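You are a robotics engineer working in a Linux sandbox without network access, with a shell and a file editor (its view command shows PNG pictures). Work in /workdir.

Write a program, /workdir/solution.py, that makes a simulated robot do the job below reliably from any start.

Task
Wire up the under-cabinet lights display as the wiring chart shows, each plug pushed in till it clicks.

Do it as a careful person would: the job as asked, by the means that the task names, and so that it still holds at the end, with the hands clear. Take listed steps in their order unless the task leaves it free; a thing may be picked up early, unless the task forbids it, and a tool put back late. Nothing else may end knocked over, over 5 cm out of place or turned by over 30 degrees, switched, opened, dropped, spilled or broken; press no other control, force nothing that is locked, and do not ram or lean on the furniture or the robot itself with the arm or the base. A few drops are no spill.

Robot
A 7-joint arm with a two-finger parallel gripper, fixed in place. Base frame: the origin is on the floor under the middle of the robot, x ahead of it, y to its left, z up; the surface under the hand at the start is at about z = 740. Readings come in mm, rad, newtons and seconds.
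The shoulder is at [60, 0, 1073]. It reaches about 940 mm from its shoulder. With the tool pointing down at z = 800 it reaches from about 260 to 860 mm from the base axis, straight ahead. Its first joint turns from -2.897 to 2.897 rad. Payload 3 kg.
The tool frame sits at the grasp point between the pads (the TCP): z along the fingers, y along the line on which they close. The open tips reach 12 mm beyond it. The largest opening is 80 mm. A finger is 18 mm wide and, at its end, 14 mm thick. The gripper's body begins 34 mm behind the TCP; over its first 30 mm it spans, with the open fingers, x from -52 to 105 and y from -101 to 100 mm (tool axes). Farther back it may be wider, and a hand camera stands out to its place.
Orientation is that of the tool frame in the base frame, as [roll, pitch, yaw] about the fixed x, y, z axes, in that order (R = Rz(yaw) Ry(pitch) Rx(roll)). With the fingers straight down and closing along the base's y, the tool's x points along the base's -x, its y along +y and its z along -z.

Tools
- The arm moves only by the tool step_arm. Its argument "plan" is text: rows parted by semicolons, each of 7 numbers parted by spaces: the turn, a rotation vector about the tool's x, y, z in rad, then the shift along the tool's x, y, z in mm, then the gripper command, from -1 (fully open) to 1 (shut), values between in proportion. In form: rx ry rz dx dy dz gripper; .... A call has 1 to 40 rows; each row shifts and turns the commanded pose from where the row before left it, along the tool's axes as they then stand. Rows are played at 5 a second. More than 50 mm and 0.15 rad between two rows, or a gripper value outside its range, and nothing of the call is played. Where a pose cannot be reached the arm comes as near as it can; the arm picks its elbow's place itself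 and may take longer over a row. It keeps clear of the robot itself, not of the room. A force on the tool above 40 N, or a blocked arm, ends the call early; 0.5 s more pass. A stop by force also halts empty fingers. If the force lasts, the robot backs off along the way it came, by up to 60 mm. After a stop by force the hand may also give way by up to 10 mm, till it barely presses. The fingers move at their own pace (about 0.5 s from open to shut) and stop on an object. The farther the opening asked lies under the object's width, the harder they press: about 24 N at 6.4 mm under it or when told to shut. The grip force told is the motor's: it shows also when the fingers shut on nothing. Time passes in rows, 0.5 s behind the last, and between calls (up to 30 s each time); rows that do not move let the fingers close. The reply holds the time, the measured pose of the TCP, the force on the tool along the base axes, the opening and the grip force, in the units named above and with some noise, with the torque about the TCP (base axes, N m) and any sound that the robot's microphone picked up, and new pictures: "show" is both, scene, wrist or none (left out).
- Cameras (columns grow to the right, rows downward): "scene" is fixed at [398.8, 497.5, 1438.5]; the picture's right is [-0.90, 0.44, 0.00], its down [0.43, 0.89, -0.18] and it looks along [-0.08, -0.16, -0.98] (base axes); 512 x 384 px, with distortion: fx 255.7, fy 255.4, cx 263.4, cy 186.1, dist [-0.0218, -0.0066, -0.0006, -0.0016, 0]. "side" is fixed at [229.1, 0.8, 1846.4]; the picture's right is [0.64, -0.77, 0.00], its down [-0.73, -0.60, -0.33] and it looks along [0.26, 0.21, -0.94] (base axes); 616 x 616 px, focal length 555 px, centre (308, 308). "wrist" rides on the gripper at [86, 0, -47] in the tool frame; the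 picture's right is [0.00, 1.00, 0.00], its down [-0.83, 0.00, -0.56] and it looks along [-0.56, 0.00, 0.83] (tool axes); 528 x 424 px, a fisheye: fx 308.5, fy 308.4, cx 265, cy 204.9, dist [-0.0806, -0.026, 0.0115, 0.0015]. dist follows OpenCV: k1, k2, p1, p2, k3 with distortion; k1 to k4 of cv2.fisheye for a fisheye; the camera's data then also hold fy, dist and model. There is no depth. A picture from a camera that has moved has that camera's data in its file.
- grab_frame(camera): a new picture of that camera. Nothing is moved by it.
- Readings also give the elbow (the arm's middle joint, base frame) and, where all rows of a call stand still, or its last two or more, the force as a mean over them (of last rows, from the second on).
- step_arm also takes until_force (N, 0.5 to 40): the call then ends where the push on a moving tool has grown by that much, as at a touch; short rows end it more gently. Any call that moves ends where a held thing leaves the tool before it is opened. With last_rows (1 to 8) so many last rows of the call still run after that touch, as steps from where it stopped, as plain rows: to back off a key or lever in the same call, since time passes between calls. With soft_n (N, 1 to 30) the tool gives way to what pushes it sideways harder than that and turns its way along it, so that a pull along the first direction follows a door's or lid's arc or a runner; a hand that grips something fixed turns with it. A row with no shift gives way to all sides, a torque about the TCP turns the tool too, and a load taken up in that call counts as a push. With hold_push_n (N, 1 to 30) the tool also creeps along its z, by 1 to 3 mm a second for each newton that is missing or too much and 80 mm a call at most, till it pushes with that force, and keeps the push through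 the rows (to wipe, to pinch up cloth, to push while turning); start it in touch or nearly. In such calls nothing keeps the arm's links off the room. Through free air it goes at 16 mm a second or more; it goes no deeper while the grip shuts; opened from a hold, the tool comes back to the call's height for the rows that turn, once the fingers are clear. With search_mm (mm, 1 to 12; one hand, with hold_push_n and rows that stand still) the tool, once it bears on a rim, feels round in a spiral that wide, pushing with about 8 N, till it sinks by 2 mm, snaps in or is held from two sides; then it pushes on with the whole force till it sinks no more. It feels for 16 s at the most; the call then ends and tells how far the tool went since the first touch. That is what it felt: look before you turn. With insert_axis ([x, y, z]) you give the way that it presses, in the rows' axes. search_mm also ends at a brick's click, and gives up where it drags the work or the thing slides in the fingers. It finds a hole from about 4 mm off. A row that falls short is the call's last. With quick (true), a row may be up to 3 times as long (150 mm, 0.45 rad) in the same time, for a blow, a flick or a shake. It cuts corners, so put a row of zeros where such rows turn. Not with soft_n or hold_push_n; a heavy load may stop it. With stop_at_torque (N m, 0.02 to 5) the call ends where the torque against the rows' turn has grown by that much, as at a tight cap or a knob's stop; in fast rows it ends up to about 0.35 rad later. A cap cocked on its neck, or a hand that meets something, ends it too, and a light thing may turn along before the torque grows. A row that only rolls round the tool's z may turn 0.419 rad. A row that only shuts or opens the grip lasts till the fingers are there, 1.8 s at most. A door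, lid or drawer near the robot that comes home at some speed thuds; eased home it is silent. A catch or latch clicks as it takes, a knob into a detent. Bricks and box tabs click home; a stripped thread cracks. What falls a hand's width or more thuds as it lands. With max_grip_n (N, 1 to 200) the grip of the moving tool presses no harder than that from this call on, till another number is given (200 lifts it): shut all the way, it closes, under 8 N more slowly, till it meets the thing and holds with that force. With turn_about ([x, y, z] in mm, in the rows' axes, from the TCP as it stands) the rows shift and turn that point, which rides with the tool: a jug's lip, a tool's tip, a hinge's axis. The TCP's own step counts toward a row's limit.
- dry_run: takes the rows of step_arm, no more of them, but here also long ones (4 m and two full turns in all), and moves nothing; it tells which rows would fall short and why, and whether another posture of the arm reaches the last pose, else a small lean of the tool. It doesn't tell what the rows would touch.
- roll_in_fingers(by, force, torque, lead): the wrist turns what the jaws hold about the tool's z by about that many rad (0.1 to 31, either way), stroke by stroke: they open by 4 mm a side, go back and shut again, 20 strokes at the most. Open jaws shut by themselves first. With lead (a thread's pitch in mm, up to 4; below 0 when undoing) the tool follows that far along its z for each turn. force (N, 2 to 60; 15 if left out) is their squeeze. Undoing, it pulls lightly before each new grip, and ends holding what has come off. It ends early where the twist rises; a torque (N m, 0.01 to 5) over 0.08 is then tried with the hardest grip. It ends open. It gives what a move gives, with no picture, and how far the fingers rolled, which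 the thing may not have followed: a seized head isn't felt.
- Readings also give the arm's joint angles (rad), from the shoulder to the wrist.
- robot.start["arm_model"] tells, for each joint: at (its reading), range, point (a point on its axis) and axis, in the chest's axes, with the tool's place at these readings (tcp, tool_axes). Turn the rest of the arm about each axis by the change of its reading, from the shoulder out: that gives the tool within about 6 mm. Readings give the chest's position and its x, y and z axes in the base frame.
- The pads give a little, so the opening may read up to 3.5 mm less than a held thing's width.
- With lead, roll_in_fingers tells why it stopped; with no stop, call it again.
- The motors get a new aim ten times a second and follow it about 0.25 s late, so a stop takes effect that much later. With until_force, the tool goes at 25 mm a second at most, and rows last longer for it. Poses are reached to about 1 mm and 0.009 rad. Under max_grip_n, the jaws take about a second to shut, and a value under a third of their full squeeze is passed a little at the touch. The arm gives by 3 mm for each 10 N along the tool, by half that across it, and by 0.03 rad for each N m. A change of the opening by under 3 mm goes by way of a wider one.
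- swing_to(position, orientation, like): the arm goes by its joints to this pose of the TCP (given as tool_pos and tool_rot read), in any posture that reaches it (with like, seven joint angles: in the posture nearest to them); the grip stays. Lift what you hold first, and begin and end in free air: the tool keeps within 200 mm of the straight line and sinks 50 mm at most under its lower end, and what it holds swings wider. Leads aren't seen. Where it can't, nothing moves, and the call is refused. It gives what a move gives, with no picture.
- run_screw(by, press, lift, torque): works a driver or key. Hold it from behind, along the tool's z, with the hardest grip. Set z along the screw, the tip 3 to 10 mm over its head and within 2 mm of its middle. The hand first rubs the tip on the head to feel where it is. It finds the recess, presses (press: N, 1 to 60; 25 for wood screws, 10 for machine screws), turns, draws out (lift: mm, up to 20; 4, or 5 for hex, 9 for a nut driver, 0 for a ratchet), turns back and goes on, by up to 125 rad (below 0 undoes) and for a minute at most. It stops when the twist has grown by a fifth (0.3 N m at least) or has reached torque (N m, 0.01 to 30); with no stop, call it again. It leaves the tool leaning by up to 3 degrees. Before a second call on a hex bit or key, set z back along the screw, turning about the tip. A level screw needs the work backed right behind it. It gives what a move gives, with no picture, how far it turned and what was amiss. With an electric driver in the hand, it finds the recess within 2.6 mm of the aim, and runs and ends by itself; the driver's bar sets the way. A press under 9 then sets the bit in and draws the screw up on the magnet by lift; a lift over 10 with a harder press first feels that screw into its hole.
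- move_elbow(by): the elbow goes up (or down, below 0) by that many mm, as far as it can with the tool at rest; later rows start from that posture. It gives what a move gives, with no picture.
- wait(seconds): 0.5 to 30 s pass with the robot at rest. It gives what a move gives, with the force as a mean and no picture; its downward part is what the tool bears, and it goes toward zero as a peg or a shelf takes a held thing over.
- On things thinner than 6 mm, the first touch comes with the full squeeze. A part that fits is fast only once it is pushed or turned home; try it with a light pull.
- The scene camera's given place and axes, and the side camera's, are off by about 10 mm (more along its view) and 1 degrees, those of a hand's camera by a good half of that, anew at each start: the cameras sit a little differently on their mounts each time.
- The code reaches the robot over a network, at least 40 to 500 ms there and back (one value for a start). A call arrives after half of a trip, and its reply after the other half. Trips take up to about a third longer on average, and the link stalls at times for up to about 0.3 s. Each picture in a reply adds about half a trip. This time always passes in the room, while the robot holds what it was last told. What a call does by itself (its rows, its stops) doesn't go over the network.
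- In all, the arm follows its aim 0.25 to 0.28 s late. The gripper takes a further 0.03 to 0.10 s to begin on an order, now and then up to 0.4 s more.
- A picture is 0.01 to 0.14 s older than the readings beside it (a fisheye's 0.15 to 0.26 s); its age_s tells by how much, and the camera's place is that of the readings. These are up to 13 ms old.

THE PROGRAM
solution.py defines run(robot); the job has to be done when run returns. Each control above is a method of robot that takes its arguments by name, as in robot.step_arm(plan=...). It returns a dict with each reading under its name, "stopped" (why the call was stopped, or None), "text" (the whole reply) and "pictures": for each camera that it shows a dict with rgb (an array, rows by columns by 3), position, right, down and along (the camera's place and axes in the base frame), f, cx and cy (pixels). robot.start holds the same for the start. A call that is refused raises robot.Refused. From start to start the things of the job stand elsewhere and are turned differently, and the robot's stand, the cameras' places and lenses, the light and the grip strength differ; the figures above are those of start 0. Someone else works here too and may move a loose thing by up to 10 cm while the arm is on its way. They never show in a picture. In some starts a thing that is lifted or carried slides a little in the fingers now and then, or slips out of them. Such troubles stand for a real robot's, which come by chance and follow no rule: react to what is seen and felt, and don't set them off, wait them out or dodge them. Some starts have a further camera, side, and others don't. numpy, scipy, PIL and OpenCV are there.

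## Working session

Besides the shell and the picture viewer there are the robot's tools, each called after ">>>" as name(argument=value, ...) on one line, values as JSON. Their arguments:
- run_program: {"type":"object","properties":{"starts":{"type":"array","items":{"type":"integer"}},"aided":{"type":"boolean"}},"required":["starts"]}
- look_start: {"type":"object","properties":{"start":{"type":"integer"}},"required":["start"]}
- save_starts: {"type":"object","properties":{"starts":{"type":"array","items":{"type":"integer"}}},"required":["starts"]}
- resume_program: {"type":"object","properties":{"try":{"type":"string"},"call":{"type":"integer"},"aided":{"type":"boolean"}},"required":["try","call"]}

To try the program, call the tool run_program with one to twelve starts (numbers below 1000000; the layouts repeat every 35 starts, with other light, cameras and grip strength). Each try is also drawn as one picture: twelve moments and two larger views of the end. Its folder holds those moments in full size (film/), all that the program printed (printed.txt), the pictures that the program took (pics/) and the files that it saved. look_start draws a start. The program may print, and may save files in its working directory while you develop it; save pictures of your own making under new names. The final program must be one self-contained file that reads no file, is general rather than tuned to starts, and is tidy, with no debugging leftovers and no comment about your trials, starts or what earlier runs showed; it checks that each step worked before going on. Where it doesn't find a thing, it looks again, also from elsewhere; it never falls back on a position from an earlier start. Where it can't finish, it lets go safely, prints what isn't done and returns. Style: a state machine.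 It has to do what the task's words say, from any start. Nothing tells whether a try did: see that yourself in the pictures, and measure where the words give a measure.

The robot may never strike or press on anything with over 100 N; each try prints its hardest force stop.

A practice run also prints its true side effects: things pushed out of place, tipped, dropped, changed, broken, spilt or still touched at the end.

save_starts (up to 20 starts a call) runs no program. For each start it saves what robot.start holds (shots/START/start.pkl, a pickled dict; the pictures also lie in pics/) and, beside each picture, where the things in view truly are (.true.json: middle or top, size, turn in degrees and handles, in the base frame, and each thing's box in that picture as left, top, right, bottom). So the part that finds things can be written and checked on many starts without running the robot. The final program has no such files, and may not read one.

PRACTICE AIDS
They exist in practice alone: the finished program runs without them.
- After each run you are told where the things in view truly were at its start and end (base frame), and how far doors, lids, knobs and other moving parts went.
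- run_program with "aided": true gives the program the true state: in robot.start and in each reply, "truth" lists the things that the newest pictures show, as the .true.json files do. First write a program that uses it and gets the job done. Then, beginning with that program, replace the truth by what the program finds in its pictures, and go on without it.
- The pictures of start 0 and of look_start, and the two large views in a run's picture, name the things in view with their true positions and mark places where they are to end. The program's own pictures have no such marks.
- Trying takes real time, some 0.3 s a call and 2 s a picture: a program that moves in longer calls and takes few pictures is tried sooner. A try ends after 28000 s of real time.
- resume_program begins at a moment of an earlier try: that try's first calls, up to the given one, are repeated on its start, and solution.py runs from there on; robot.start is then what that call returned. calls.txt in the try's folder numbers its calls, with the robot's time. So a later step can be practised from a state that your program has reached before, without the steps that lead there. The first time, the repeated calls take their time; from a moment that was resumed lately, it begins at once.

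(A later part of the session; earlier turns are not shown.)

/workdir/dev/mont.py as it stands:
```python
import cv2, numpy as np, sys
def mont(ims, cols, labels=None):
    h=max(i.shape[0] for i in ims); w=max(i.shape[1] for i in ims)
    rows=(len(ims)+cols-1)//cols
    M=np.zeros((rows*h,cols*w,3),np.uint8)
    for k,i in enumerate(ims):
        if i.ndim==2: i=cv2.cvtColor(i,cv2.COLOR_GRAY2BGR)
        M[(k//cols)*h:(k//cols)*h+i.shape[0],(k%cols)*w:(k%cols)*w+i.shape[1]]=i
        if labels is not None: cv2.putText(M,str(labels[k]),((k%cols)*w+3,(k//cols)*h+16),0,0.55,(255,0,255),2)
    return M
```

```bash
cd /workdir && cat src/b_display.py src/c_chart.py
```

```text
# ---------------------------------------------------------------- finding the display

def display_from_above(view):
    """Rough pose of the display in the base frame, by the light and dark tops of its housings.

    Returns the match (1 at best) and the pose.
    """
    cell = 6.0
    xs, ys = np.arange(-300, 1200, cell), np.arange(-1000, 1100, cell)
    rgb, seen = view.sample(grid((0, 0, TABLE_Z + HOUSING_TOP), (1, 0, 0), (0, 1, 0), xs, ys),
                            cv2.GaussianBlur(view.rgb, (0, 0), 1.0))
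    shade = np.log(rgb.mean(-1) + 15)
    probes = [(x, y, -1) for x in (-18, 0, 18, 160, 185, 210, 235, 260, 285, 310) for y in (13, 41)]
    probes += [(89, 27, -0.7)] * 3 + [(x, y, 1) for x in (55, 123) for y in (13, 41)]
    probes += [(x, y, 1) for x in SOCKET_X[7:] for y in (21, 33)]
    probes += [(x, y, 0.8) for x in (0, 170, 235, 300, 430) for y in (-85, 125)]
    probes = np.array(probes, float)
    want = unit(probes[:, 2] - probes[:, 2].mean()).astype(np.float32)
    gx, gy = np.meshgrid(xs, ys)
    near = (np.hypot(gx, gy) > 300) & (np.hypot(gx, gy) < 850) & (gx > 0) & seen
    best = (-1.0, Pose())
    for yaw in np.radians(np.arange(-200, 20, 2.0)):
        rows, cols = np.nonzero(near & (abs(wrap(np.arctan2(gy, gx) - yaw - np.pi / 2)) < 0.9))
        if not len(rows):
            continue
        steps = np.rint((probes[:, :2] - (DISPLAY_MID, 0)) @ turn(UP * yaw)[:2, :2].T / cell).astype(int)
        at = (np.clip(rows[:, None] + steps[:, 1], 0, len(ys) - 1),
              np.clip(cols[:, None] + steps[:, 0], 0, len(xs) - 1))
        values = shade[at]
        values = (values - values.mean(1, keepdims=True)) * seen[at]
        score = values @ want / np.sqrt((values ** 2).sum(1) + 0.5)
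        i = score.argmax()
        if score[i] > best[0]:
            best = (score[i], Pose.flat(xs[cols[i]], ys[rows[i]], TABLE_Z, yaw) * Pose((-DISPLAY_MID, 0, 0)))
    return best


def ring_match(gray, cell):
    """Per pixel, how well a light ring (+1) or a dark ring (-1) of a socket's size is centred there."""
    half = int(np.ceil((SOCKET_RING + 2.2) / cell))
    radius = np.hypot(*np.mgrid[-half:half + 1, -half:half + 1]) * cell
    band = (abs(radius - SOCKET_RING) < 2.2).astype(np.float64)
    ring = np.exp(-(radius - SOCKET_RING) ** 2 / 1.5) * band
    ring -= band * ring.sum() / band.sum()
    gray = gray.astype(np.float64)
    spread = cv2.filter2D(gray * gray, -1, band) - cv2.filter2D(gray, -1, band) ** 2 / band.sum()
    return cv2.filter2D(gray, -1, ring / np.linalg.norm(ring)) / np.sqrt(np.maximum(spread, 0) + 9 * band.sum())


def ring_sign(socket):
    return next(1 if dark else -1 for x0, x1, dark in HOUSINGS if x0 < SOCKET_X[socket] < x1)


def socket_point(socket):
    return np.array([SOCKET_X[socket], 0.0, SOCKET_Z])


def display_from_front(view, rough):
    """Improves a rough pose of the display by its row of socket rings. Returns the match and the pose."""
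    cell = 0.5
    xs, zs = np.arange(-60, 560, cell), np.arange(-10, 100, cell)
    rgb, seen = view.sample(rough.out(grid((0, 0, 0), (1, 0, 0), UP, xs, zs)))
    match = ring_match(rgb.mean(-1), cell) * seen
    peaks = {sign: ndimage.gaussian_filter(ndimage.maximum_filter(np.maximum(sign * match, 0) ** 2, 7), 1.5)
             for sign in (1, -1)}
    eye = rough.into(view.pose.p)
    dx, dy, dyaw = np.meshgrid(np.arange(-36, 37, 1.0), np.arange(-45, 46, 1.5),
                               np.radians(np.arange(-7, 7.1, 0.5)))
    best = (-1.0, rough)
    for dz in np.arange(-9, 10, 3.0):
        score = np.zeros(dx.shape)
        for socket, x in enumerate(SOCKET_X - DISPLAY_MID):
            scale = eye[1] / (eye[1] - dy - x * np.sin(dyaw))
            col = (eye[0] + (DISPLAY_MID + dx + x * np.cos(dyaw) - eye[0]) * scale - xs[0]) / cell
            row = (eye[2] + (SOCKET_Z + dz - eye[2]) * scale - zs[0]) / cell
            score += ndimage.map_coordinates(peaks[ring_sign(socket)], [row, col], order=0)
        i = np.unravel_index(score.argmax(), score.shape)
        if score[i] > best[0]:
            best = (score[i], rough * Pose.flat(DISPLAY_MID + dx[i], dy[i], dz, dyaw[i]) * Pose((-DISPLAY_MID, 0, 0)))
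    return best


def spot_socket(view, display, socket, reach):
    """Where a socket's ring shows on the display's face, if within reach of its expected place."""
    sight = display.out(socket_point(socket)) - view.pose.p
    if np.linalg.norm(sight) > 260 or unit(sight) @ display.R[:, 1] < 0.5:
        return None
    cell = 0.25
    span = np.arange(-reach - 10, reach + 10.01, cell)
    points = display.out(grid(socket_point(socket), (1, 0, 0), UP, span, span))
    rgb, seen = view.sample(points)
    match = ring_sign(socket) * ring_match(rgb.mean(-1), cell) * seen
    match *= np.hypot(*np.meshgrid(span, span)) < reach
    if match.max() < 0.6:
        return None
    weight = np.maximum(match - 0.85 * match.max(), 0)
    return np.tensordot(weight, points, 2) / weight.sum()


def fit_display_and_mount(sightings, display):
    """Fits the display's pose and the hand camera's seat on its mount to (view, socket, pixel) sightings.

    Returns both, and the median error in pixels.
    """
    def unpack(x):
        return (Pose.flat(display.p[0] + x[0], display.p[1] + x[1], TABLE_Z + x[2], display.yaw + x[3] / 200),
                Pose(x[4:7], turn(x[7:10] / 200)))

    def errors(x):
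        pose, mount = unpack(x)
        for view in {view for view, _, _ in sightings}:
            view.place(Pose(), mount)
        off = [view.project(pose.out(socket_point(socket))) - pixel for view, socket, pixel in sightings]
        return np.concatenate(off + [x[2:3] / 10, x[4:7] / 15, x[7:10] / 7])

    fit = least_squares(errors, np.zeros(10), loss="soft_l1", f_scale=0.5)
    return (*unpack(fit.x), np.median(abs(fit.fun[:-7])))


# ---------------------------------------------------------------- reading the chart

def chart_points(xs, slopes):
    return grid((0, 0, 0), (1, 0, 0), CHART_SLOPE, xs, slopes)


def find_chart(view):
    """The chart's pose, by the lead drawn in each of its rows. Returns the match (1 at best) and the pose."""
    pale = cv2.GaussianBlur(view.rgb.min(-1), (0, 0), 1.0) + 10
    ink = np.clip(1.6 * (1 - pale / cv2.morphologyEx(pale, cv2.MORPH_CLOSE, np.ones((25, 25)))), 0, 1)
    drawn = np.vstack([chart_points([-55, -30, -10, 10, 30, 55], CHART_ROWS).reshape(-1, 3),
                       chart_points([-62, -48, 48, 62], np.add.outer(CHART_ROWS, [-4, 4]).ravel()).reshape(-1, 3)])
    blank = np.vstack([chart_points([-55, -30, 0, 30, 55], np.add(CHART_ROWS, -11)).reshape(-1, 3),
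                       chart_points([-55, 55], np.add(CHART_ROWS, 12)).reshape(-1, 3),
                       chart_points([-39, 39], np.add(CHART_ROWS, -6)).reshape(-1, 3)])
    probes = np.vstack([drawn, blank])
    weights = np.r_[np.full(len(drawn), 1 / len(drawn)), np.full(len(blank), -1 / len(blank))]
    best = np.array([DISPLAY_MID, 230.0, 0.0])
    for spans, steps, blur in (((220, 170, 0.5), (8, 6, 0.05), 2.0), ((14, 10, 0.07), (1, 1, 0.01), 0.5)):
        xs, ys, yaws = (mid + np.arange(-span, span + 1e-6, step) for mid, span, step in zip(best, spans, steps))
        places = grid((0, 0, 0), (1, 0, 0), (0, 1, 0), xs, ys).reshape(-1, 1, 3)
        soft = cv2.GaussianBlur(ink, (0, 0), blur)
        scores = np.array([np.multiply(*view.sample(places + probes @ turn(UP * yaw).T, soft)) @ weights
                           for yaw in yaws])
        i, j = np.unravel_index(scores.argmax(), scores.shape)
        best = np.array([*places[j, 0, :2], yaws[i]])
    return scores.max(), Pose.flat(best[0], best[1], 0, best[2])


def word_shape(view, points):
    """The dark word on a patch, cut to its outline and scaled to a common size, as a unit vector."""
    gray = cv2.GaussianBlur(view.sample(points)[0].mean(-1), (0, 0), 0.8)
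    ink = 1 - gray / np.maximum(cv2.morphologyEx(gray, cv2.MORPH_CLOSE, np.ones((41, 41))), 1)
    rows = np.nonzero(ink.mean(1) > (ink.mean(1).max() + ink.mean(1).min()) / 2)[0]
    profile = np.percentile(ink, 90, axis=0)
    cols = np.nonzero(profile > 0.45 * profile.max())[0]
    if len(rows) < 2 or len(cols) < 2:
        return np.zeros(16 * 80)
    word = cv2.resize(ink[rows[0]:rows[-1] + 1, cols[0]:cols[-1] + 1], (80, 16), interpolation=cv2.INTER_AREA)
    word = cv2.GaussianBlur(word, (0, 0), 1.3)
    return unit((word - word.mean()).ravel())


def best_pairing(scores):
    """The column for each row that gives the highest total, and its lead over the next best pairing."""
    ranked = sorted(((sum(scores[row][col] for row, col in enumerate(order)), order)
                     for order in itertools.permutations(range(len(scores)))), reverse=True)
    return ranked[0][1], ranked[0][0] - ranked[1][0]


def read_chart(view, chart, labels_view):
    """The two sockets for each colour, or None if the reading is in doubt.

    The rows run from the power supply over the dimmer to the splitter's outputs A, B and C. The word
    that ends each of the last three is compared with the labels on the lights.
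    """
    icons = chart.out(chart_points([-59, -55, -51, -25, 0, 25, 51, 55, 59], CHART_ROWS))
    colours, colour_lead = best_pairing(np.transpose([view.sample(icons, view.paint[c])[0].mean(1) for c in COLOURS]))
    words = [word_shape(view, chart.out(chart_points(np.arange(72, 186, 0.5), row + np.arange(17.5, -3, -0.5))))
             for row in CHART_ROWS[2:]]
    labels = [word_shape(labels_view, grid((x, 0, 0), (1, 0, 0), UP, np.arange(-27, 27, 0.25),
                                           np.arange(74.5, 56, -0.25))) for x in SOCKET_X[7:]]
    lights, word_lead = best_pairing(np.array(words) @ np.array(labels).T)
    if colour_lead < 0.4 or word_lead < 0.3:
        return None
    pairs = [(0, 1), (2, 3)] + [(4 + row, 7 + light) for row, light in enumerate(lights)]
    return {COLOURS[colour]: pair for colour, pair in zip(colours, pairs)}
```

```bash
cd /workdir && cat src/d_plugs.py src/e_arm.py
```

```text
# ---------------------------------------------------------------- finding plugs and cables

def round_section(x, radius):
    angles = np.arange(12) * np.pi / 6
    return np.column_stack([np.full(12, x), radius * np.cos(angles), radius * np.sin(angles)])


PLUG_PARTS = [      # convex parts that have the lead's colour: body, sleeve and the start of the cable
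    np.array([(PLUG_HALF - 1.3 * (1 - keep)) * signs
              for keep in np.eye(3) for signs in itertools.product((-1, 1), repeat=3)]),
    np.vstack([round_section(-13, 4.6), round_section(-24, 3.0)]),
    np.vstack([round_section(-23, CABLE_RADIUS), round_section(-32, CABLE_RADIUS)])]


def plug_pose(x, y, z, yaw, pitch=0.0):
    return Pose((x, y, z), turn(UP * yaw) @ turn((0, -pitch, 0)))


def outline_distance(corners, pixels):
    """Signed distance of pixels from the convex outline of projected corners."""
    hull = corners[cv2.convexHull(corners.astype(np.float32), returnPoints=False)[:, 0]]
    edges = np.roll(hull, -1, 0) - hull + 1e-12
    normals = unit(edges[:, ::-1] * (1, -1))
    return (pixels @ normals.T - (hull * normals).sum(1)).max(1)


class Outline:
    """The pixels around a plug in one view, to compare with the plug's outline in trial poses."""

    def __init__(self, view, colour, plug, margin=5.0):
        self.view = view
        toward = unit(plug.p - view.pose.p)
        across = unit(np.cross(toward, plug.R[:, 0]))
        span = np.arange(-40, 40.1, 0.7)
        points = grid(plug.p, across, np.cross(toward, across), span, span)
        paint, seen = view.sample(points, view.paint[colour])
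        other = sum(view.sample(points, view.paint[c])[0] for c in HUES if c != colour)
        pixels = view.project(points).reshape(-1, 2)
        self.scale = view.focal[0] / np.linalg.norm(plug.p - view.pose.p)
        self.pixels = pixels
        near = self.distances(plug)[:2].min(0) < margin * self.scale
        usable = (seen & ~view.behind_hand(points) & (ndimage.maximum_filter(other, 3) < 0.5)).ravel()
        self.visible = (near & usable).sum() / max(near.sum(), 1)
        self.pixels, self.paint = pixels[near & usable], paint.ravel()[near & usable]

    def distances(self, plug):
        return np.array([outline_distance(self.view.project(plug.out(part)), self.pixels) for part in PLUG_PARTS])

    def cover(self, plug, softness=0.0):
        return 0.5 - 0.5 * np.tanh(self.distances(plug).min(0) / (1.0 + softness * self.scale))

    def overlap(self, plug):
        """Shared over joint area of the outline and the paint."""
        cover = self.cover(plug)
        return np.minimum(cover, self.paint).sum() / (np.maximum(cover, self.paint).sum() + 1e-6)


def fit_lying_plug(views, colour, guess):
    """Fits a plug on or just above the table to its outlines. Returns the pose and the worst overlap."""
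    x = np.array([*guess.p[:2], PLUG_HALF[2], guess.yaw, 0.0])
    outlines = []
    for margin, softness in ((7.0, 1.2), (4.0, 0.0)):
        outlines = [Outline(view, colour, plug_pose(*x), margin) for view in views]
        if min(outline.visible for outline in outlines) < 0.5:
            return guess, 0.0

        def errors(trial):
            off = [outline.cover(plug_pose(*trial), softness) - outline.paint for outline in outlines]
            stiffness = 4.0 if len(views) == 1 else 0.5
            return np.concatenate(off + [stiffness * np.array([trial[2] - PLUG_HALF[2], 30 * trial[4]])])

        x = least_squares(errors, x, x_scale=(1, 1, 1, 0.05, 0.05), max_nfev=12, ftol=1e-3).x
    return plug_pose(*x), min(outline.overlap(plug_pose(*x)) for outline in outlines)


def fit_held_plug(view, colour, guess):
    """Fits the pose of the plug between the pads, in the tool's frame. Returns it and the overlap."""
    def pose(x):
        return Pose(guess.p + x[:3], turn((0, x[3], 0)) @ guess.R)

    x, outline = np.zeros(4), None
    for margin, softness in ((8.0, 1.2), (4.0, 0.0)):
        outline = Outline(view, colour, view.tool * pose(x), margin)
        if outline.visible < 0.1:
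            return guess, 0.0

        def errors(trial):
            return np.r_[outline.cover(view.tool * pose(trial), softness) - outline.paint,
                         trial * (0.7, 1.5, 0.7, 14.0)]

        x = least_squares(errors, x, x_scale=(1, 1, 1, 0.05), max_nfev=20, ftol=1e-4).x
    return pose(x), outline.overlap(view.tool * pose(x))


def box_shell(low, high, spacing=8.0):
    """Points on the faces of an axis-aligned box."""
    axes = [np.linspace(a, b, int(np.ceil((b - a) / spacing)) + 1) for a, b in zip(low, high)]
    points = np.stack(np.meshgrid(*axes), -1).reshape(-1, 3)
    return points[box_distance(points, low, high) > -1e-6]


def hand_shell():
    """Points on the gripper's body, its camera and the wrist, in the tool's frame."""
    body = box_shell((-20, -102, -100), (20, 102, -34))
    body[:, 0] *= 1 + (-34 - body[:, 2]) / 120
    wrist = [(radius * np.cos(a), radius * np.sin(a), z) for a in np.arange(0, 6.28, 0.3)
             for z, radius in ((-110, 55), (-140, 60), (-175, 70), (-210, 75), (-250, 75), (-290, 70))]
    return np.vstack([body, box_shell((-52, -24, -90), (-28, 24, -49)), box_shell((72, -18, -85), (108, 18, -40)),
                      box_shell((-32, -95, -135), (32, 0, -100), 16), wrist])


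HAND_SHELL = hand_shell()
FINGER_SHELL = np.vstack([box_shell((-9, 0, -8), (9, 14, 12), 5), box_shell((-11, 8, -34), (11, 27, -14))])


def finger_shells(width):
    finger = FINGER_SHELL + (0, width / 2, 0)
    return np.vstack([finger, finger * (1, -1, 1)])


class Room:
    """What stands on the table, in the display's frame."""

    def __init__(self):
        self.chart = None
        self.filled = {}        # socket -> colour of the plug in it
        self.low, self.high = np.array([-480.0, -360.0]), np.array([980.0, 460.0])

    def on_table(self, points, margin=0.0):
        return ((points[..., :2] > self.low + margin) & (points[..., :2] < self.high - margin)).all(-1)

    def note_edges(self, view):
        """Narrows the table's extent to the edges that a view shows, where light turns to dark outward."""
        for axis, bound, way, first, last in ((1, self.low, -1, 150, 420), (0, self.low, -1, 220, 520),
                                              (0, self.high, 1, 700, 1020)):
            outward, along = np.eye(3)[axis] * way, np.eye(3)[1 - axis]
            steps = np.arange(first, last, 2.0)
            points = grid((0, 0, 0), outward, along, steps, view.pose.p @ along + np.arange(-100, 161, 5.0))
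            rgb, seen = view.sample(points)
            seen &= ~view.behind_hand(points)
            shade = np.log(rgb.mean(-1) + 10)
            drop = np.median((shade[:, :-6] - shade[:, 6:]) * (seen[:, :-6] & seen[:, 6:]), axis=0)
            lasting = np.median((shade[:, :-14] - shade[:, 14:]) * seen[:, 14:], axis=0)
            drop = np.minimum(drop[:-8], lasting)
            if drop.max() > 0.5:
                bound[axis] = way * steps[3 + int(np.median(np.nonzero(drop > 0.8 * drop.max())[0]))]

    def distance(self, points):
        """Distance of points from the display, the plugs in it and the chart."""
        plugs = [((SOCKET_X[s] - 8, -38, SOCKET_Z - 8), (SOCKET_X[s] + 8, 0, SOCKET_Z + 7)) for s in self.filled]
        distance = np.min([box_distance(points, *box) for box in DISPLAY_BOXES + plugs], axis=0)
        if self.chart is None:
            return distance
        q = self.chart.into(points)
        chart = np.maximum(box_distance(q, (-CHART_HALF_WIDTH, 0, 0), (CHART_HALF_WIDTH, CHART_DEPTH, CHART_TOP)),
                           q @ np.cross((1, 0, 0), CHART_SLOPE))
        return np.minimum(distance, chart - 6)

    def clearance(self, pose, width):
        return self.distance(pose.out(np.vstack([HAND_SHELL, finger_shells(width)]))).min()

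    def hidden(self, view, points):
        """Which points the hand, the display or the chart hide in a view."""
        eye = view.pose.p
        hidden = view.behind_hand(points)
        for low, high in DISPLAY_BOXES:
            hidden |= behind_box(eye, points, np.subtract(low, 2), np.add(high, 2))
        normal = np.cross((1, 0, 0), CHART_SLOPE)
        board = self.chart * Pose((0, 0, 0), np.column_stack([(1, 0, 0), CHART_SLOPE, normal]))
        return hidden | behind_box(board.into(eye), board.into(points), (-CHART_HALF_WIDTH - 3, 0, -6),
                                   (CHART_HALF_WIDTH + 3, CHART_TOP / CHART_SLOPE[2] + 3, 2))


class TopView:
    """A view redrawn as a map of the table, with the paint of each colour."""

    CELL = 1.5
    HEIGHT = 6.0

    def __init__(self, view, room):
        self.view = view
        reach = 1.35 * view.pose.p[2]
        self.xs, self.ys = (np.arange(mid - reach, mid + reach, self.CELL) for mid in view.pose.p[:2])
        self.points = grid((0, 0, self.HEIGHT), (1, 0, 0), (0, 1, 0), self.xs, self.ys)
        pixels = view.project(self.points).astype(np.float32)
        self.seen = view.inside(pixels) & room.on_table(self.points, 3)
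        self.seen &= np.linalg.norm(self.points[..., :2] - view.pose.p[:2], axis=-1) < reach
        self.seen[self.seen] = ~room.hidden(view, self.points[self.seen])
        self.paint = {colour: cv2.remap(image, pixels[..., 0], pixels[..., 1], cv2.INTER_LINEAR) * self.seen
                      for colour, image in view.paint.items()}

    def lookup(self, image, points):
        return ndimage.map_coordinates(image, [(points[..., 1] - self.ys[0]) / self.CELL,
                                               (points[..., 0] - self.xs[0]) / self.CELL], order=1)

    def plugs(self, colour):
        """Plugs of a colour that lie on the table, as (overlap, pose), the best fit first."""
        paint = self.paint[colour]
        bulk = ndimage.gaussian_filter(paint, 5.0 / self.CELL)
        peaks = (bulk > 0.52) & (bulk == ndimage.maximum_filter(bulk, int(15 / self.CELL)))
        probes = np.array([(x, y, 0) for x in (-11, -5, 5, 11) for y in (-3, 3)] + [(-19, 0, 0), (-23, 0, 0), (-28, 0, 0)]
                          + [(21, 0, 0), (26, 0, 0)] + [(x, y, 0) for x in (-8, 8) for y in (-12, 12)], float)
        weights = np.r_[np.ones(11), -np.ones(6)]
        yaws = np.arange(0, 2 * np.pi, 0.13)
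        turned = np.array([probes @ turn(UP * yaw).T for yaw in yaws])
        found = []
        for place in self.points[peaks][np.argsort(-bulk[peaks])[:6]]:
            yaw = yaws[(self.lookup(paint, place + turned) @ weights).argmax()]
            plug, overlap = max((fit_lying_plug([self.view], colour, plug_pose(*place, yaw + flip))
                                 for flip in (0, np.pi)), key=lambda fit: fit[1])
            if overlap > 0.62:
                found.append((overlap, plug))
        found.sort(key=lambda item: -item[0])
        return [item for i, item in enumerate(found)
                if all(np.linalg.norm(item[1].p - better.p) > 12 for _, better in found[:i])]


# ---------------------------------------------------------------- the arm

SHOULDER = np.array([60.0, 0.0, 1073.0])
TWIST_MID = 0.785       # middle of the wrist's range: the hand's heading less the arm's bearing
TWIST_RANGE = 2.78
WRIST_LENGTH = 207.0
EASY_REACH = (335.0, 745.0)


class Trouble(Exception):
    """A step did not work out; the state machine decides what follows."""


class Arm:
    """The robot's controls, with poses expressed in a frame of choice."""

    def __init__(self, robot):
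        self.robot = robot
        self.frame = Pose()
        self.mount = Pose()
        self.jaws = -1.0
        self.sounds = []
        self.read(robot.start)
        self.aim = self.pose

    def read(self, reply):
        self.reply = reply
        measured = Pose(reply["tool_pos"], Rotation.from_euler("xyz", reply["tool_rot"]).as_matrix())
        self.pose = self.frame.inverse() * measured
        self.force = np.asarray(reply.get("mean force", reply["wrist_force"])) @ self.frame.R
        self.width = reply["gripper_width"]
        if reply.get("heard"):
            self.sounds.append(str(reply["heard"]))

    def use_frame(self, frame):
        change = frame.inverse() * self.frame
        self.frame, self.pose, self.aim = frame, change * self.pose, change * self.aim

    def plan(self, poses):
        rows, last = [], self.aim
        for pose in poses:
            step = last.inverse() * pose
            rows.append([*Rotation.from_matrix(step.R).as_rotvec(), *step.p, self.jaws])
            last = pose
        return "; ".join(" ".join(f"{value:.5f}" for value in row) for row in rows)

    def play(self, poses, **options):
        """Goes through the poses, one a row. Returns why the arm stopped early, or None."""
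        for first in range(0, len(poses), 40):
            part = poses[first:first + 40]
            self.read(self.robot.step_arm(plan=self.plan(part), **options))
            if self.reply["stopped"]:
                self.aim = self.pose
                return self.reply["stopped"]
            short = "out of reach" in self.reply["text"]
            self.aim = self.pose if short or "hold_push_n" in options else part[-1]
        return None

    def bearing(self, point):
        d = np.asarray(point) - self.frame.into(SHOULDER)
        return np.arctan2(d[1], d[0])

    def radius(self, point):
        return np.linalg.norm((np.asarray(point) - self.frame.into(SHOULDER))[..., :2], axis=-1)

    def twist(self, point, heading):
        return wrap(heading - self.bearing(point) - TWIST_MID)

    def eased(self, pose):
        """The pose, leaning about the TCP as far as is needed to keep the wrist in easy reach."""
        wrist = pose.out((0, 0, -WRIST_LENGTH))
        radius = self.radius(wrist)
        lean = np.clip((np.clip(radius, *EASY_REACH) - radius) / WRIST_LENGTH, -0.4, 0.4)
        return Pose(pose.p, turn(level(self.bearing(wrist) + np.pi / 2) * lean) @ pose.R)

    def between(self, start, end, step=35.0, swing=0.13):
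        """Poses along a straight line; the hand turns the way round that the wrist's range allows."""
        headings = [np.arctan2(-pose.R[0, 1], pose.R[1, 1]) for pose in (start, end)]
        spin = (self.twist(end.p, headings[1]) - self.twist(start.p, headings[0])
                + wrap(self.bearing(end.p) - self.bearing(start.p)))
        lean = Rotation.from_matrix(start.R.T @ turn(-UP * spin) @ end.R).as_rotvec()
        count = int(max(1, np.ceil(np.linalg.norm(end.p - start.p) / step),
                        np.ceil((abs(spin) + np.linalg.norm(lean)) / swing)))
        return [Pose(start.p + (end.p - start.p) * s, turn(UP * spin * s) @ start.R @ turn(lean * s))
                for s in np.arange(1, count + 1) / count]

    def route(self, stops, **pace):
        poses = [self.aim]
        for stop in stops:
            poses += self.between(poses[-1], stop, **pace)
        return poses[1:]

    def move(self, *stops, rest=0, **pace):
        poses = self.route(stops, **pace)
        stopped = self.play(poses + poses[-1:] * rest)
        if stopped:
            raise Trouble(stopped)

    def settle(self, pose, within=0.4, tries=3):
        """Corrects the aim until the measured pose is the wanted one."""
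        for _ in range(tries):
            error = pose.p - self.pose.p
            if np.linalg.norm(error) < within:
                return
            if np.linalg.norm(error) > 10:
                raise Trouble("the arm falls short of its aim")
            self.move(self.aim.shifted(0.8 * error))

    def open_to(self, width):
        self.jaws = 1 - width / 40
        self.play([self.aim])

    def look(self, camera="wrist"):
        picture = self.robot.grab_frame(camera=camera)["pictures"][camera]
        return View(picture, self.frame, self.mount if camera == "wrist" else None, self.pose, self.width)
```

```bash
cd /workdir && cat dev/exp2.py dev/data.py dev/show.py dev/kin.py
```

```text
F=np.pi/2; TILT=0.12
def run(robot):
    import pickle,time
    np.set_printoptions(precision=1,suppress=True,linewidth=160)
    arm=Arm(robot); log={'views':[]}; room=Room(); tr=[]
    def look(tag,c='wrist'):
        r=robot.grab_frame(camera=c); tr[:]=r['truth']
        v=View(r['pictures'][c],arm.frame,arm.mount,arm.pose,arm.width); log['views'].append((tag,dict(arm.reply,truth=r['truth']),v.picture)); return v
    def true(c): return [plug_pose(*arm.frame.into(t['centre']),np.radians(t['yaw']+90)-arm.frame.yaw,np.radians(t['tilt']-90)) for t in tr if t['name']==c+' plug']
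    def fmt(p): return f'{p.p} {np.degrees(p.yaw):.0f} {np.degrees(p.R[2,0]):.0f}'
    def over(p,h,height=200,tilt=-.25):
        T=hand((0,0,0),h,tilt); return arm.eased(T.shifted(np.array([p[0],p[1],height])-25*level(h)-T.out((86,0,-47))))
    s,D=display_from_above(View(robot.start['pictures']['scene']))
    arm.move(arm.eased(D*hand((245,-40,250),F,-0.15)),rest=1)
    s2,D=display_from_above(look('over'))
    sight=[]
    for k,(p,y,ti,ro) in enumerate([((250,-70,125),0,0,0),((250,-60,130),0,0.,.4),((150,-70,120),-.6,0,0),((150,-70,120),.6,0,0),((250,-60,130),0,0,-.4),((370,-70,120),.6,0,0),((370,-70,120),-.6,0,0),((430,-50,85),0,0.15,0),((250,-70,70),0,-0.25,0)]):
        arm.move(arm.eased(D*hand(p,F+y,ti,ro)),rest=2)
        v=look('cal')
        if k==7: lv=v
        if k==0: s3,D=display_from_front(v,D)
        for j in range(10):
            q=spot_socket(v,D,j,10)
            if q is not None: sight.append((v,j,v.project(q)))
        D,arm.mount,e=fit_display_and_mount(sight,D)
    print(s3,len(sight),e,D.p,np.degrees(D.yaw),arm.mount.p,arm.reply['joint angles'])
    arm.use_frame(D); log['D']=(D.p,D.R); log['mount']=(arm.mount.p,arm.mount.R); lv.place(D,arm.mount)
    arm.move(arm.eased(hand((245,-60,150),F,0)),hand((245,30,260),F,0.3),rest=2); v=look('chart')
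    s,room.chart=find_chart(v); wiring=read_chart(v,room.chart,lv)
    def travel(T):
        a=arm.aim; arm.move(arm.eased(Pose((*a.p[:2],max(a.p[2],125)),a.R)),arm.eased(hand(((a.p[0]+T.p[0])/2,min((a.p[1]+T.p[1])/2,0),150),F)) if abs(a.p[0]-T.p[0])>250 else T,T,rest=1)
    try:
      for c in ('yellow','green','black','red','blue'):
        side=1 if c in('red','blue') else -1
        travel(over((-120,60 if c=='green' else -100) if side<0 else (620,-70),F,300)); v=look('survey'); room.note_edges(v)
        P=[p for o,p in TopView(v,room).plugs(c)][:2]
        plug=min(P,key=lambda p:p.p[1]); socks=wiring[c][::side]
        for k,sock in enumerate(socks):
            arm.jaws=1-24/40
            travel(over(plug.p,plug.yaw)); v1=look('above')
            plug=min((p for o,p in TopView(v1,room).plugs(c)),key=lambda p:np.linalg.norm(p.p-plug.p))
            for dy in (0,.2,-.2,.4,-.4,.6,-.6,None):
                if dy is None: break
                G=hand((*plug.out((-2,0,0))[:2],14.2),plug.yaw+dy,TILT); w=24+22*abs(dy)
                if room.clearance(G,w)>3: break
            if dy is None: print(c,k,'NO GRASP',fmt(plug)); break
            arm.jaws=1-w/40
            arm.move(G.shifted(UP*110),G.shifted(UP*35),rest=2); v2=look('pre')
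            plug,o=fit_lying_plug([v1,v2],c,plug); t=min(true(c),key=lambda p:np.linalg.norm(p.p-plug.p))
            print(c,k,'fit',fmt(plug),round(o,2),'err',fmt(plug.inverse()*t),dy,arm.reply['joint angles'])
            G=hand((*plug.out((-2,0,0))[:2],14.2),plug.yaw+dy,TILT)
            arm.move(G.shifted(UP*14)); arm.settle(G.shifted(UP*14),.7,1)
            arm.play(arm.route([arm.aim.shifted(-UP*14)],step=3),until_force=4)
            arm.open_to(0); g=arm.pose
            held=hand(g.p,plug.yaw+dy,TILT).inverse()*plug_pose(*plug.p[:2],6.5,plug.yaw+dy); held.p[1]=0
            arm.move(arm.aim.shifted(UP*40),step=12,rest=1); v=look('held'); h2,o=fit_held_plug(v,c,held)
            def rep(tag):
                t=arm.pose.inverse()*min(true(c),key=lambda p:np.linalg.norm(p.p-arm.pose.p))
                print('   ',tag,arm.width,'exp',held.p,'fit',h2.p,np.degrees(h2.R[2,0]).round(),round(o,2),'true',t.p,np.degrees(t.R[2,0]).round())
            rep('held')
            X=SOCKET_X[sock]
            if k==0:
                way=[]
                if plug.p[1]>-70: way.append(hand((plug.p[0]+side*20,-110,60),plug.yaw,TILT))
                way+=[arm.eased(hand((X-side*20,-130,60),F+side*F*.8,TILT)),arm.eased(hand((X-side*10,-90,60),F,TILT))]
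            else: way=[arm.eased(Pose((arm.aim.p[0],min(arm.aim.p[1],-55),75),arm.aim.R)),arm.eased(hand((X,-55,75),F,TILT))]
            goal=plug_pose(X,-14,SOCKET_Z,F)
            arm.move(*way,(goal*held.inverse()).shifted((0,-18,0)),step=18,swing=.1,rest=2)
            v=look('front'); h2,o=fit_held_plug(v,c,held); rep('front')
            T=goal*held.inverse(); T=T.shifted(goal.out((24,0,0))-(T*h2).out((24,0,0))) if o>.75 else T
            arm.move(T.shifted((0,-14,0))); arm.settle(T.shifted((0,-14,0)),.5,2); arm.sounds=[]
            arm.play(arm.route([arm.aim.shifted((0,18,0))],step=1.2),until_force=7); d1=arm.pose.p-T.p; f1=arm.force
            if d1[1]<-7.5:
                arm.play([arm.aim]*3,hold_push_n=16,search_mm=4,insert_axis=list(arm.aim.R[1])); print(arm.reply['text'][-400:])
            arm.play(arm.route([arm.aim.shifted((0,14,0))],step=1.2),until_force=16)
            print('    insert',d1,f1,arm.pose.p-T.p,arm.force,arm.sounds,arm.reply['joint angles'])
            arm.open_to(24); arm.move(arm.aim.shifted((0,-8,40)),step=12)
            travel(over((X+side*60,-130),F,250)); v=look('after')
            P=TopView(v,room).plugs(c); print('    after',[fmt(p) for p in true(c)],[(round(o,2),fmt(p)) for o,p in P])
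            P=[p for o,p in P if abs(p.p[0]-X)>20 or p.p[1]<-40]
            if k==0:
                if not P: break
                plug=P[0]
    finally:
        pickle.dump(log,open('log.pkl','wb'))
        for _ in range(60): print(' '*100)
import sys,pickle,glob,time; sys.path.insert(0,'/workdir/dev')
import numpy as np
np.set_printoptions(precision=2,suppress=True,linewidth=170)
for _f in sorted(glob.glob('/workdir/src/*.py')): exec(compile(open(_f).read(),_f,'exec'))
from mont import mont
from cam import truth
def logs(pat):
    for f in sorted(glob.glob(f'/workdir/runs/{pat}/log.pkl'),key=lambda f:(f.split('/')[-2][:3],int(f.split('start')[-1].split('/')[0]))):
        L=pickle.load(open(f,'rb')); L['start']=int(f.split('start')[-1].split('/')[0]); L['Dp']=Pose(*L['D']); L['M']=Pose(*L['mount'])
        L['V']=[(t,r,View(p,L['Dp'],L['M'] if p.get('model')=='fisheye' else None)) for t,r,p in L['views']]
        for t,r,v in L['V']:
            v.tool=L['Dp'].inverse()*Pose(r['tool_pos'],Rotation.from_euler('xyz',r['tool_rot']).as_matrix()); v.width=r['gripper_width']
        yield L
def bgr(v): return np.clip(v[...,::-1],0,255).astype(np.uint8).copy()
import sys,glob; sys.path.insert(0,'/workdir/dev')
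from mont import *
# show.py run slice cols scale
run=glob.glob(f'/workdir/runs/{sys.argv[1]}*')[0]
f=sorted(glob.glob(run+'/pics/*.png'),key=lambda x:int(x.split('/')[-1].split('_')[0]))
a=sys.argv[2]
if ':' in a: f=eval(f'f[{a}]')
elif '-' in a:
    lo,hi=map(int,a.split('-')); f=[x for x in f if lo<=int(x.split('/')[-1].split('_')[0])<=hi]
else: f=[x for x in f if int(x.split('/')[-1].split('_')[0]) in map(int,a.split(','))]
s=float(sys.argv[4]) if len(sys.argv)>4 else 1
cv2.imwrite('/workdir/v/a.png',mont([cv2.resize(cv2.imread(x)[:424,:528] if 'side' not in x else cv2.resize(cv2.imread(x),(424,424)),None,fx=s,fy=s,interpolation=cv2.INTER_AREA if s<1 else cv2.INTER_CUBIC) for x in f],int(sys.argv[3]),[x.split('/')[-1].split('_')[0] for x in f]))
import pickle,numpy as np
exec(open('/workdir/src/a_head.py').read())
np.set_printoptions(precision=2,suppress=True,linewidth=160)
M=pickle.load(open('/workdir/shots/0/start.pkl','rb'))['arm_model']
at=np.array(M['at']); rng=np.array(M['range']); pts=np.array(M['point'])+[0,0,1073]; ax=unit(np.array(M['axis']))
T0=Pose(np.array(M['tcp'])+[0,0,1073],Rotation.from_matrix(np.array(M['tool_axes']).T).as_matrix())
def fk(q):
    T=Pose()
    for i in range(7):
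        R=turn(ax[i]*(q[i]-at[i])); T=T*Pose(pts[i]-R@pts[i],R)
    return T*T0
def ik(T,q0):
    def e(x):
        q=np.r_[x[:2],0,x[2:]]; D=T.inverse()*fk(q); return np.r_[D.p,200*Rotation.from_matrix(D.R).as_rotvec()]
    s=least_squares(e,np.delete(q0,2)); return np.r_[s.x[:2],0,s.x[2:]],s.cost
if __name__=='__main__':
    for z in (755,793,860):
      for r in (200,250,300,350,450,700,780,810):
        print(z,r,*[ (ik(hand((60+r,0,z),0,t),np.array([0,.4,0,2.4,0,.4,0]))[0][[1,3,5]]) for t in (0,.2)])
    for s in (5,13):
        L=pickle.load(open(f'/workdir/runs/006_start{s}/log.pkl','rb'))
        for t,r,p in L['views'][:11]: print(t,r['joint angles'],r['t'])
    L=pickle.load(open(f'/workdir/runs/006_start3/log.pkl','rb')); print(L['views'][11][1]['text'][-300:])
```

```bash
cd /workdir && for s in 2 19 4; do echo == $s; grep -v '^ *$' runs/007_start$s/printed.txt | cut -c1-330; done; ls runs/007_start19 runs/007_start19/film
```

```text
== 2
5.795871753108864 44 0.14457366478954725 [250.4 500.3 740. ] -45.108061140517954 [1.2 3.  2.9] [0.876, 0.271, -0.15, 2.489, 0.045, 0.63, -0.096]
yellow 0 fit [  47.9 -144.5    1.9] -2 -9 0.71 err [-0.2 -0.2  4.1] -0 9 0 [-0.583, -0.595, 2.107, 2.627, 1.021, 0.503, 1.428]
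    held 12.3 exp [-1.7  0.   8.1] fit [-1.1  0.1 17. ] 18.0 0.49 true [-2.2 -0.2  7.8] 7.0
    front 12.4 exp [-1.7  0.   8.1] fit [-2.4  1.3  9.9] 6.0 0.82 true [-1.7  0.1  7.4] 7.0
    insert [-0.5 -4.5 -0.7] [ 0.2 -0.1  0.3] [-0.6  0.7 -0.4] [0.2 0.1 0.3] ['snap'] [-1.873, -0.524, 2.482, 2.382, 1.004, 0.386, -1.042]
    after ['[178.3 -86.4   6. ] 138 0', '[364.9 -14.   45. ] 90 0'] [(np.float64(0.91), '[177.5 -86.6   6.5] 138 -0')]
yellow 1 fit [176.6 -86.4   5.8] 137 -4 0.91 err [-1.3 -1.2  0.1] 1 4 -0.2 [-1.435, -0.368, 2.522, 2.628, 1.227, 0.251, -1.487]
    held 12.4 exp [-0.6  0.   8.4] fit [-2.2  0.8  9.8] 6.0 0.89 true [0.1 0.3 7.8] 5.0
    front 12.2 exp [-0.6  0.   8.4] fit [-0.1  0.9 14. ] 13.0 0.85 true [-0.6  0.2  7.9] 1.0
-0.11]
wrist_torque: [0.0, 0.0, 0.01]
gripper_width: 12.2
gripper_force: 25.8
joint angles: [-1.326, -0.618, 2.196, 2.452, 1.26, 0.483, -0.976]
elbow: [72.2, 234.7, 1304.3]
joints allow a turn about the tool's z of: [2.967, -3.142]
the tool went since the first touch: [0.9, -0.7, 0.1]
chest position: [-0.3, -0.4, 1072.9]
chest axes: [[1.0, 0.0, 0.0003], [0.0, 1.0, 0.0001], [-0.0003, -0.0001, 1.0]]
    insert [ 0.3 -9.4  0. ] [-0.1 -1.3  0. ] [ 1.3 -9.3 -0.3] [-0.4 -3.1  0.7] [] [-1.325, -0.62, 2.194, 2.45, 1.253, 0.49, -0.972]
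    after ['[265.2 -27.6   6. ] 97 0', '[364.9 -14.   45. ] 90 0'] [(np.float64(0.89), '[264.9 -27.8   6.4] 96 -0'), (np.float64(0.83), '[395.3   9.2   6.6] 90 0')]
green 0 fit [-147.2   53.4    4.5] 6 -3 0.84 err [-0.1 -0.5  1.4] -0 3 0 [-0.866, -1.232, 2.042, 1.641, 1.089, 1.086, 1.546]
    held 12.3 exp [-0.5  0.   8.7] fit [-0.2  0.4 17.4] 18.0 0.71 true [-0.6  0.5  8.5] 6.0
    front 12.2 exp [-0.5  0.   8.7] fit [-2.   1.  10.2] 6.0 0.94 true [-0.5 -0.2  8.5] 2.0
445, 1.033, 0.319, -0.627]
elbow: [71.8, 218.1, 1315.0]
joints allow a turn about the tool's z of: [2.793, -3.316]
the tool went since the first touch: [4.0, 4.0, 0.3]
chest position: [-0.1, -0.3, 1072.9]
chest axes: [[1.0, 0.0, 0.0001], [0.0, 1.0, 0.0], [-0.0001, 0.0, 1.0]]
heard: snap
stopped in row 3: it sank and bears again, or is held from two sides; the commanded pose is now the measured one
    insert [-0.6 -8.7 -1.3] [-1.5 -0.5 -2. ] [-0.5  0.5 -0.9] [-0.2  0.6  0. ] ['snap'] [-1.384, -0.517, 2.44, 2.443, 1.025, 0.33, -0.618]
    after ['[-98.9 -58.7   7. ] 147 -2', '[169. -15.  44.] 89 3'] [(np.float64(0.84), '[-99.  -58.8   6.4] 147 -0')]
green 1 fit [-99.8 -58.2   6. ] 147 -4 0.87 err [-1.  -0.1  0.9] -0 2 0.4 [-1.033, -0.595, 2.524, 2.241, 0.974, 0.478, -1.471]
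    held 12.5 exp [-0.4  0.   7.9] fit [-1.8 -0.3  9.8] 8.0 0.89 true [-0.  -0.4  6.8] 8.0
    front 12.5 exp [-0.4  0.   7.9] fit [-1.5  0.3 11.2] 10.0 0.83 true [ 0.5 -0.2  6.8] 8.0
57, 0.562, -0.62]
elbow: [-16.7, 244.2, 1277.9]
joints allow a turn about the tool's z of: [2.618, -3.491]
the tool went since the first touch: [6.7, 6.1, -3.4]
chest position: [-0.1, -0.4, 1072.9]
chest axes: [[1.0, 0.0, 0.0001], [0.0, 1.0, 0.0001], [-0.0001, -0.0001, 1.0]]
heard: snap
stopped in row 3: it sank and bears again, or is held from two sides; the commanded pose is now the measured one
    insert [ 0.5 -8.1  0.3] [ 0.2 -1.8  0.4] [ 0.9  1.  -2.6] [-0.2 -1.2 -0.3] ['snap'] [-0.998, -0.735, 2.161, 2.377, 1.251, 0.567, -0.616]
    after ['[115.3 -15.1  46. ] 90 -3', '[169. -15.  44.] 89 3'] []
black 0 fit [ -15.1 -358.5   22.5] -136 16 0.53 err [-234.2 -228.2   53. ] -142 13 0 [2.433, -0.588, -1.199, 3.033, -0.929, 0.557, -2.101]
Traceback (most recent call last):
  File "solution.py", line 774, in run
    arm.move(G.shifted(UP*14)); arm.settle(G.shifted(UP*14),.7,1)
                                ~~~~~~~~~~^^^^^^^^^^^^^^^^^^^^^^^
  File "solution.py", line 712, in settle
    raise Trouble("the arm falls short of its aim")
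<run_path>.Trouble: the arm falls short of its aim
== 19
5.33861284668492 46 0.10793664182332918 [480.6 176.2 740.4] -90.02342793391759 [-8.  -3.4 -9.5] [-0.03, 0.148, -0.159, 2.688, -0.04, 0.553, -0.154]
yellow 0 fit [  -7.7 -118.1    5.3] 36 -4 0.9 err [-0.4 -0.4  0.2] -0 4 0 [0.592, 0.183, -0.108, 2.808, -0.628, 0.168, 2.054]
    held 12.2 exp [-0.8  0.   8.9] fit [-2.   0.4 10.7] 7.0 0.77 true [-0.8  0.2  8.8] 7.0
    front 12.2 exp [-0.8  0.   8.9] fit [-0.5  0.7 11. ] 8.0 0.81 true [-0.4  0.   8.9] 7.0
8, 2.597, -0.494, 0.134, -0.082]
elbow: [195.2, -125.2, 1340.9]
joints allow a turn about the tool's z of: [3.316, -4.014]
the tool went since the first touch: [6.4, 0.4, -0.2]
chest position: [0.1, 0.1, 1073.0]
chest axes: [[1.0, 0.0, 0.0], [0.0, 1.0, 0.0], [0.0, 0.0, 1.0]]
heard: snap
stopped in row 3: it sank and bears again, or is held from two sides; the commanded pose is now the measured one
    insert [-0.6 -8.8 -1.3] [-2.7 -1.1 -2.9] [-0.8 -0.7 -1.5] [ 0.4 -1.9  1.1] ['snap'] [-0.911, 0.346, 0.356, 2.597, -0.492, 0.136, -0.082]
    after ['[ 156.3 -115.5    5.6] 153 0', '[364.2 -14.4  44.6] 89 -1'] [(np.float64(0.91), '[ 156.9 -115.3    6.5] 153 -0')]
yellow 1 fit [ 156.1 -115.2    5.5] 153 -2 0.93 err [-0.3  0.2  0.1] 0 2 0 [-0.332, 0.159, 0.56, 2.923, 1.012, 0.01, -1.881]
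    held 12.4 exp [-1.3  0.   6.9] fit [-2.  -0.   8.6] 7.0 0.93 true [-1.2  0.2  7.6] 7.0
    front 12.3 exp [-1.3  0.   6.9] fit [-0.3  0.1 11.1] 10.0 0.8 true [-1.2 -0.5  6.8] 7.0
2.7, 0.436, 0.087, -0.552]
elbow: [223.7, -11.7, 1354.9]
joints allow a turn about the tool's z of: [3.142, -4.363]
the tool went since the first touch: [9.0, 0.7, -3.2]
chest position: [0.0, 0.1, 1073.0]
chest axes: [[1.0, 0.0, 0.0001], [0.0, 1.0, 0.0], [-0.0001, 0.0, 1.0]]
heard: snap
stopped in row 3: it sank and bears again, or is held from two sides; the commanded pose is now the measured one
    insert [  1.  -10.9  -0.9] [ 0.4 -0.9  0.5] [ 0.4 -1.2 -3.9] [-0.5 -0.2 -1.9] ['snap'] [-0.038, 0.267, -0.082, 2.698, 0.429, 0.096, -0.543]
    after ['[258.2 -15.5  45.6] 90 -2', '[364.2 -14.4  44.6] 89 0'] []
green 0 fit [-61.7 147.4  -3. ] -14 -13 0.62 err [-3.  -0.3  8.1] -2 13 0 [1.033, 0.801, -0.644, 1.857, 0.536, 0.759, 1.951]
    held 12.2 exp [-0.3  0.   6.6] fit [ 0.8 -0.  14.4] 21.0 0.64 true [ 0.5 -0.1  7. ] 6.0
    front 12.4 exp [-0.3  0.   6.6] fit [-1.  -0.1  8.6] 7.0 0.93 true [ 0.4 -0.   6.8] 5.0
2.608, 1.33, 0.356, -0.946]
elbow: [198.5, 153.6, 1326.7]
joints allow a turn about the tool's z of: [2.967, -4.538]
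the tool went since the first touch: [6.7, 0.1, 0.0]
chest position: [0.0, 0.1, 1073.0]
chest axes: [[1.0, 0.0, 0.0], [0.0, 1.0, 0.0001], [0.0, -0.0001, 1.0]]
heard: snap
stopped in row 3: it sank and bears again, or is held from two sides; the commanded pose is now the measured one
    insert [ 0.5 -7.5 -1.6] [ 0.8 -1.8 -2.2] [ 0.4  1.6 -1.2] [ 0.1  0.1 -0.5] ['snap'] [1.152, 0.497, -0.89, 2.608, 1.318, 0.36, -0.935]
    after ['[-71.8  34.4   5.6] 127 0', '[168.2 -14.5  44.6] 90 0'] [(np.float64(0.77), '[-71.5  32.4   6.4] 129 -0')]
green 1 NO GRASP [-72.1  34.    6.4] 126 0
black 0 fit [-93.2 -94.8  -2.6] 2 2 0.71 err [ 1.7 -0.8  8.2] 4 -2 0 [2.11, 0.941, -1.18, 2.473, 1.248, 0.833, 1.468]
    held 12.0 exp [-0.5  0.   8.7] fit [-0.1 -0.2 15.7] 16.0 0.68 true [-1.9 -0.3  9.5] 7.0
    front 12.0 exp [-0.5  0.   8.7] fit [-1.   0.4  6.5] 1.0 0.87 true [-1.   0.3  9.3] 7.0
.562, 1.426, 0.564, -0.689]
elbow: [123.7, 239.4, 1287.2]
joints allow a turn about the tool's z of: [2.618, -4.712]
the tool went since the first touch: [9.4, 0.3, 5.8]
chest position: [0.0, 0.1, 1073.0]
chest axes: [[1.0, 0.0, 0.0001], [0.0, 1.0, 0.0], [-0.0001, 0.0, 1.0]]
heard: snap
stopped in row 3: it sank and bears again, or is held from two sides; the commanded pose is now the measured one
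    insert [ -0.  -11.3   0.1] [-0.4 -1.5 -0.2] [ 0.5 -1.8  6.1] [-0.7 -1.2 -0.3] ['snap'] [1.609, 0.712, -1.087, 2.562, 1.417, 0.565, -0.686]
    after ['[-85.7 -47.6   5.6] 118 0', '[ 65.2 -14.6  44.6] 90 0'] [(np.float64(0.91), '[-86.5 -48.1   6.5] 119 -0')]
black 1 fit [-87.1 -46.9   4.5] 119 -2 0.83 err [-1.4 -0.8  1. ] -1 2 -0.4 [1.854, 0.754, -1.018, 2.459, 1.347, 0.539, -0.375]
    held 12.2 exp [-1.1  0.   8.4] fit [-2.5 -0.1  9.8] 7.0 0.91 true [-3.3 -0.4  8.8] 7.0
    front 12.2 exp [-1.1  0.   8.4] fit [-1.9  0.2  3.9] -4.0 0.86 true [-2.8 -0.3  9. ] 7.0
.06, -0.07]
wrist_torque: [0.03, 0.07, 0.05]
gripper_width: 12.2
gripper_force: 35.9
joint angles: [1.663, 0.693, -0.988, 2.522, 1.381, 0.483, -0.511]
elbow: [103.8, 243.3, 1286.0]
joints allow a turn about the tool's z of: [2.618, -4.887]
the tool went since the first touch: [0.0, -0.1, 1.2]
chest position: [-0.1, 0.1, 1073.0]
chest axes: [[1.0, 0.0, 0.0001], [0.0, 1.0, 0.0], [-0.0001, 0.0, 1.0]]
    insert [  0.7 -12.2   0.1] [ 0.2 -2.1 -0.1] [  1.2 -11.9   1.5] [-0.5 -4.5  0.6] [] [1.658, 0.689, -0.986, 2.522, 1.372, 0.485, -0.508]
    after ['[  1.2 -24.6  12.6] 87 5', '[ 65.2 -14.6  44.6] 90 0'] [(np.float64(0.76), '[  1.4 -18.3   6.4] 87 -0')]
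red 0 NO GRASP [523.5 115.5   6.4] 149 0
blue 0 fit [ 576.6 -128.9    5.2] -155 -2 0.93 err [-0.4  0.7  0.4] 0 2 0 [1.112, -0.833, -2.133, 2.232, -1.002, 0.829, -2.302]
    held 12.2 exp [-0.9  0.   8.7] fit [-2.1  0.  10.2] 7.0 0.93 true [ 0.6 -0.4  8.2] 6.0
    front 12.2 exp [-0.9  0.   8.7] fit [-1.6  0.  10.1] 6.0 0.93 true [-0.1 -0.2  8.3] 5.0
    insert [ 0.3 -7.5 -0.9] [-2.6 -1.  -2.4] [ 0.1  1.2 -0.9] [ -4.1 -13.4  -2.3] ['snap'] [1.901, -0.438, -2.428, 2.588, -1.079, 0.239, 0.469]
    after ['[303.2 -14.5  44.6] 90 1', '[456.3 -44.4   5.6] 61 0'] [(np.float64(0.9), '[455.7 -44.9   6.4] 61 -0')]
blue 1 NO GRASP [455.5 -44.1   6.4] 62 0
== 4
4.961201372809555 46 0.12849778814447177 [480.  176.8 740.3] -90.02908173638252 [ 8.4  0.8 -7.6] [0.302, 0.161, -0.466, 2.691, 0.063, 0.553, -0.223]
yellow 0 fit [ -21.  -164.2    4.1] -15 -6 0.83 err [-0.4  0.1  1.6] 1 6 0 [2.546, -0.379, -2.094, 2.78, -1.059, 0.482, -3.005]
    held 12.1 exp [-0.7  0.   8.2] fit [ 0.4 -0.3 16.3] 18.0 0.67 true [-0.6 -0.4  8.4] 7.0
Traceback (most recent call last):
  File "solution.py", line 790, in run
    arm.move(*way,(goal*held.inverse()).shifted((0,-18,0)),step=18,swing=.1,rest=2)
    ~~~~~~~~^^^^^^^^^^^^^^^^^^^^^^^^^^^^^^^^^^^^^^^^^^^^^^^^^^^^^^^^^^^^^^^^^^^^^^^
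  File "solution.py", line 701, in move
    stopped = self.play(poses + poses[-1:] * rest)
  File "solution.py", line 657, in play
    self.read(self.robot.step_arm(plan=self.plan(part), **options))
              ~~~~~~~~~~~~~~~~~~~^^^^^^^^^^^^^^^^^^^^^^^^^^^^^^^^^
Refused: row 1 steps farther than a row can; nothing moved
runs/007_start19:
calls.txt
film
film.png
log.pkl
pics
printed.txt
solution.py

runs/007_start19/film:
00_0s.png
01_19s.png
02_41s.png
03_66s.png
04_82s.png
05_103s.png
06_138s.png
07_168s.png
08_201s.png
09_238s.png
10_296s.png
11_343s.png
```

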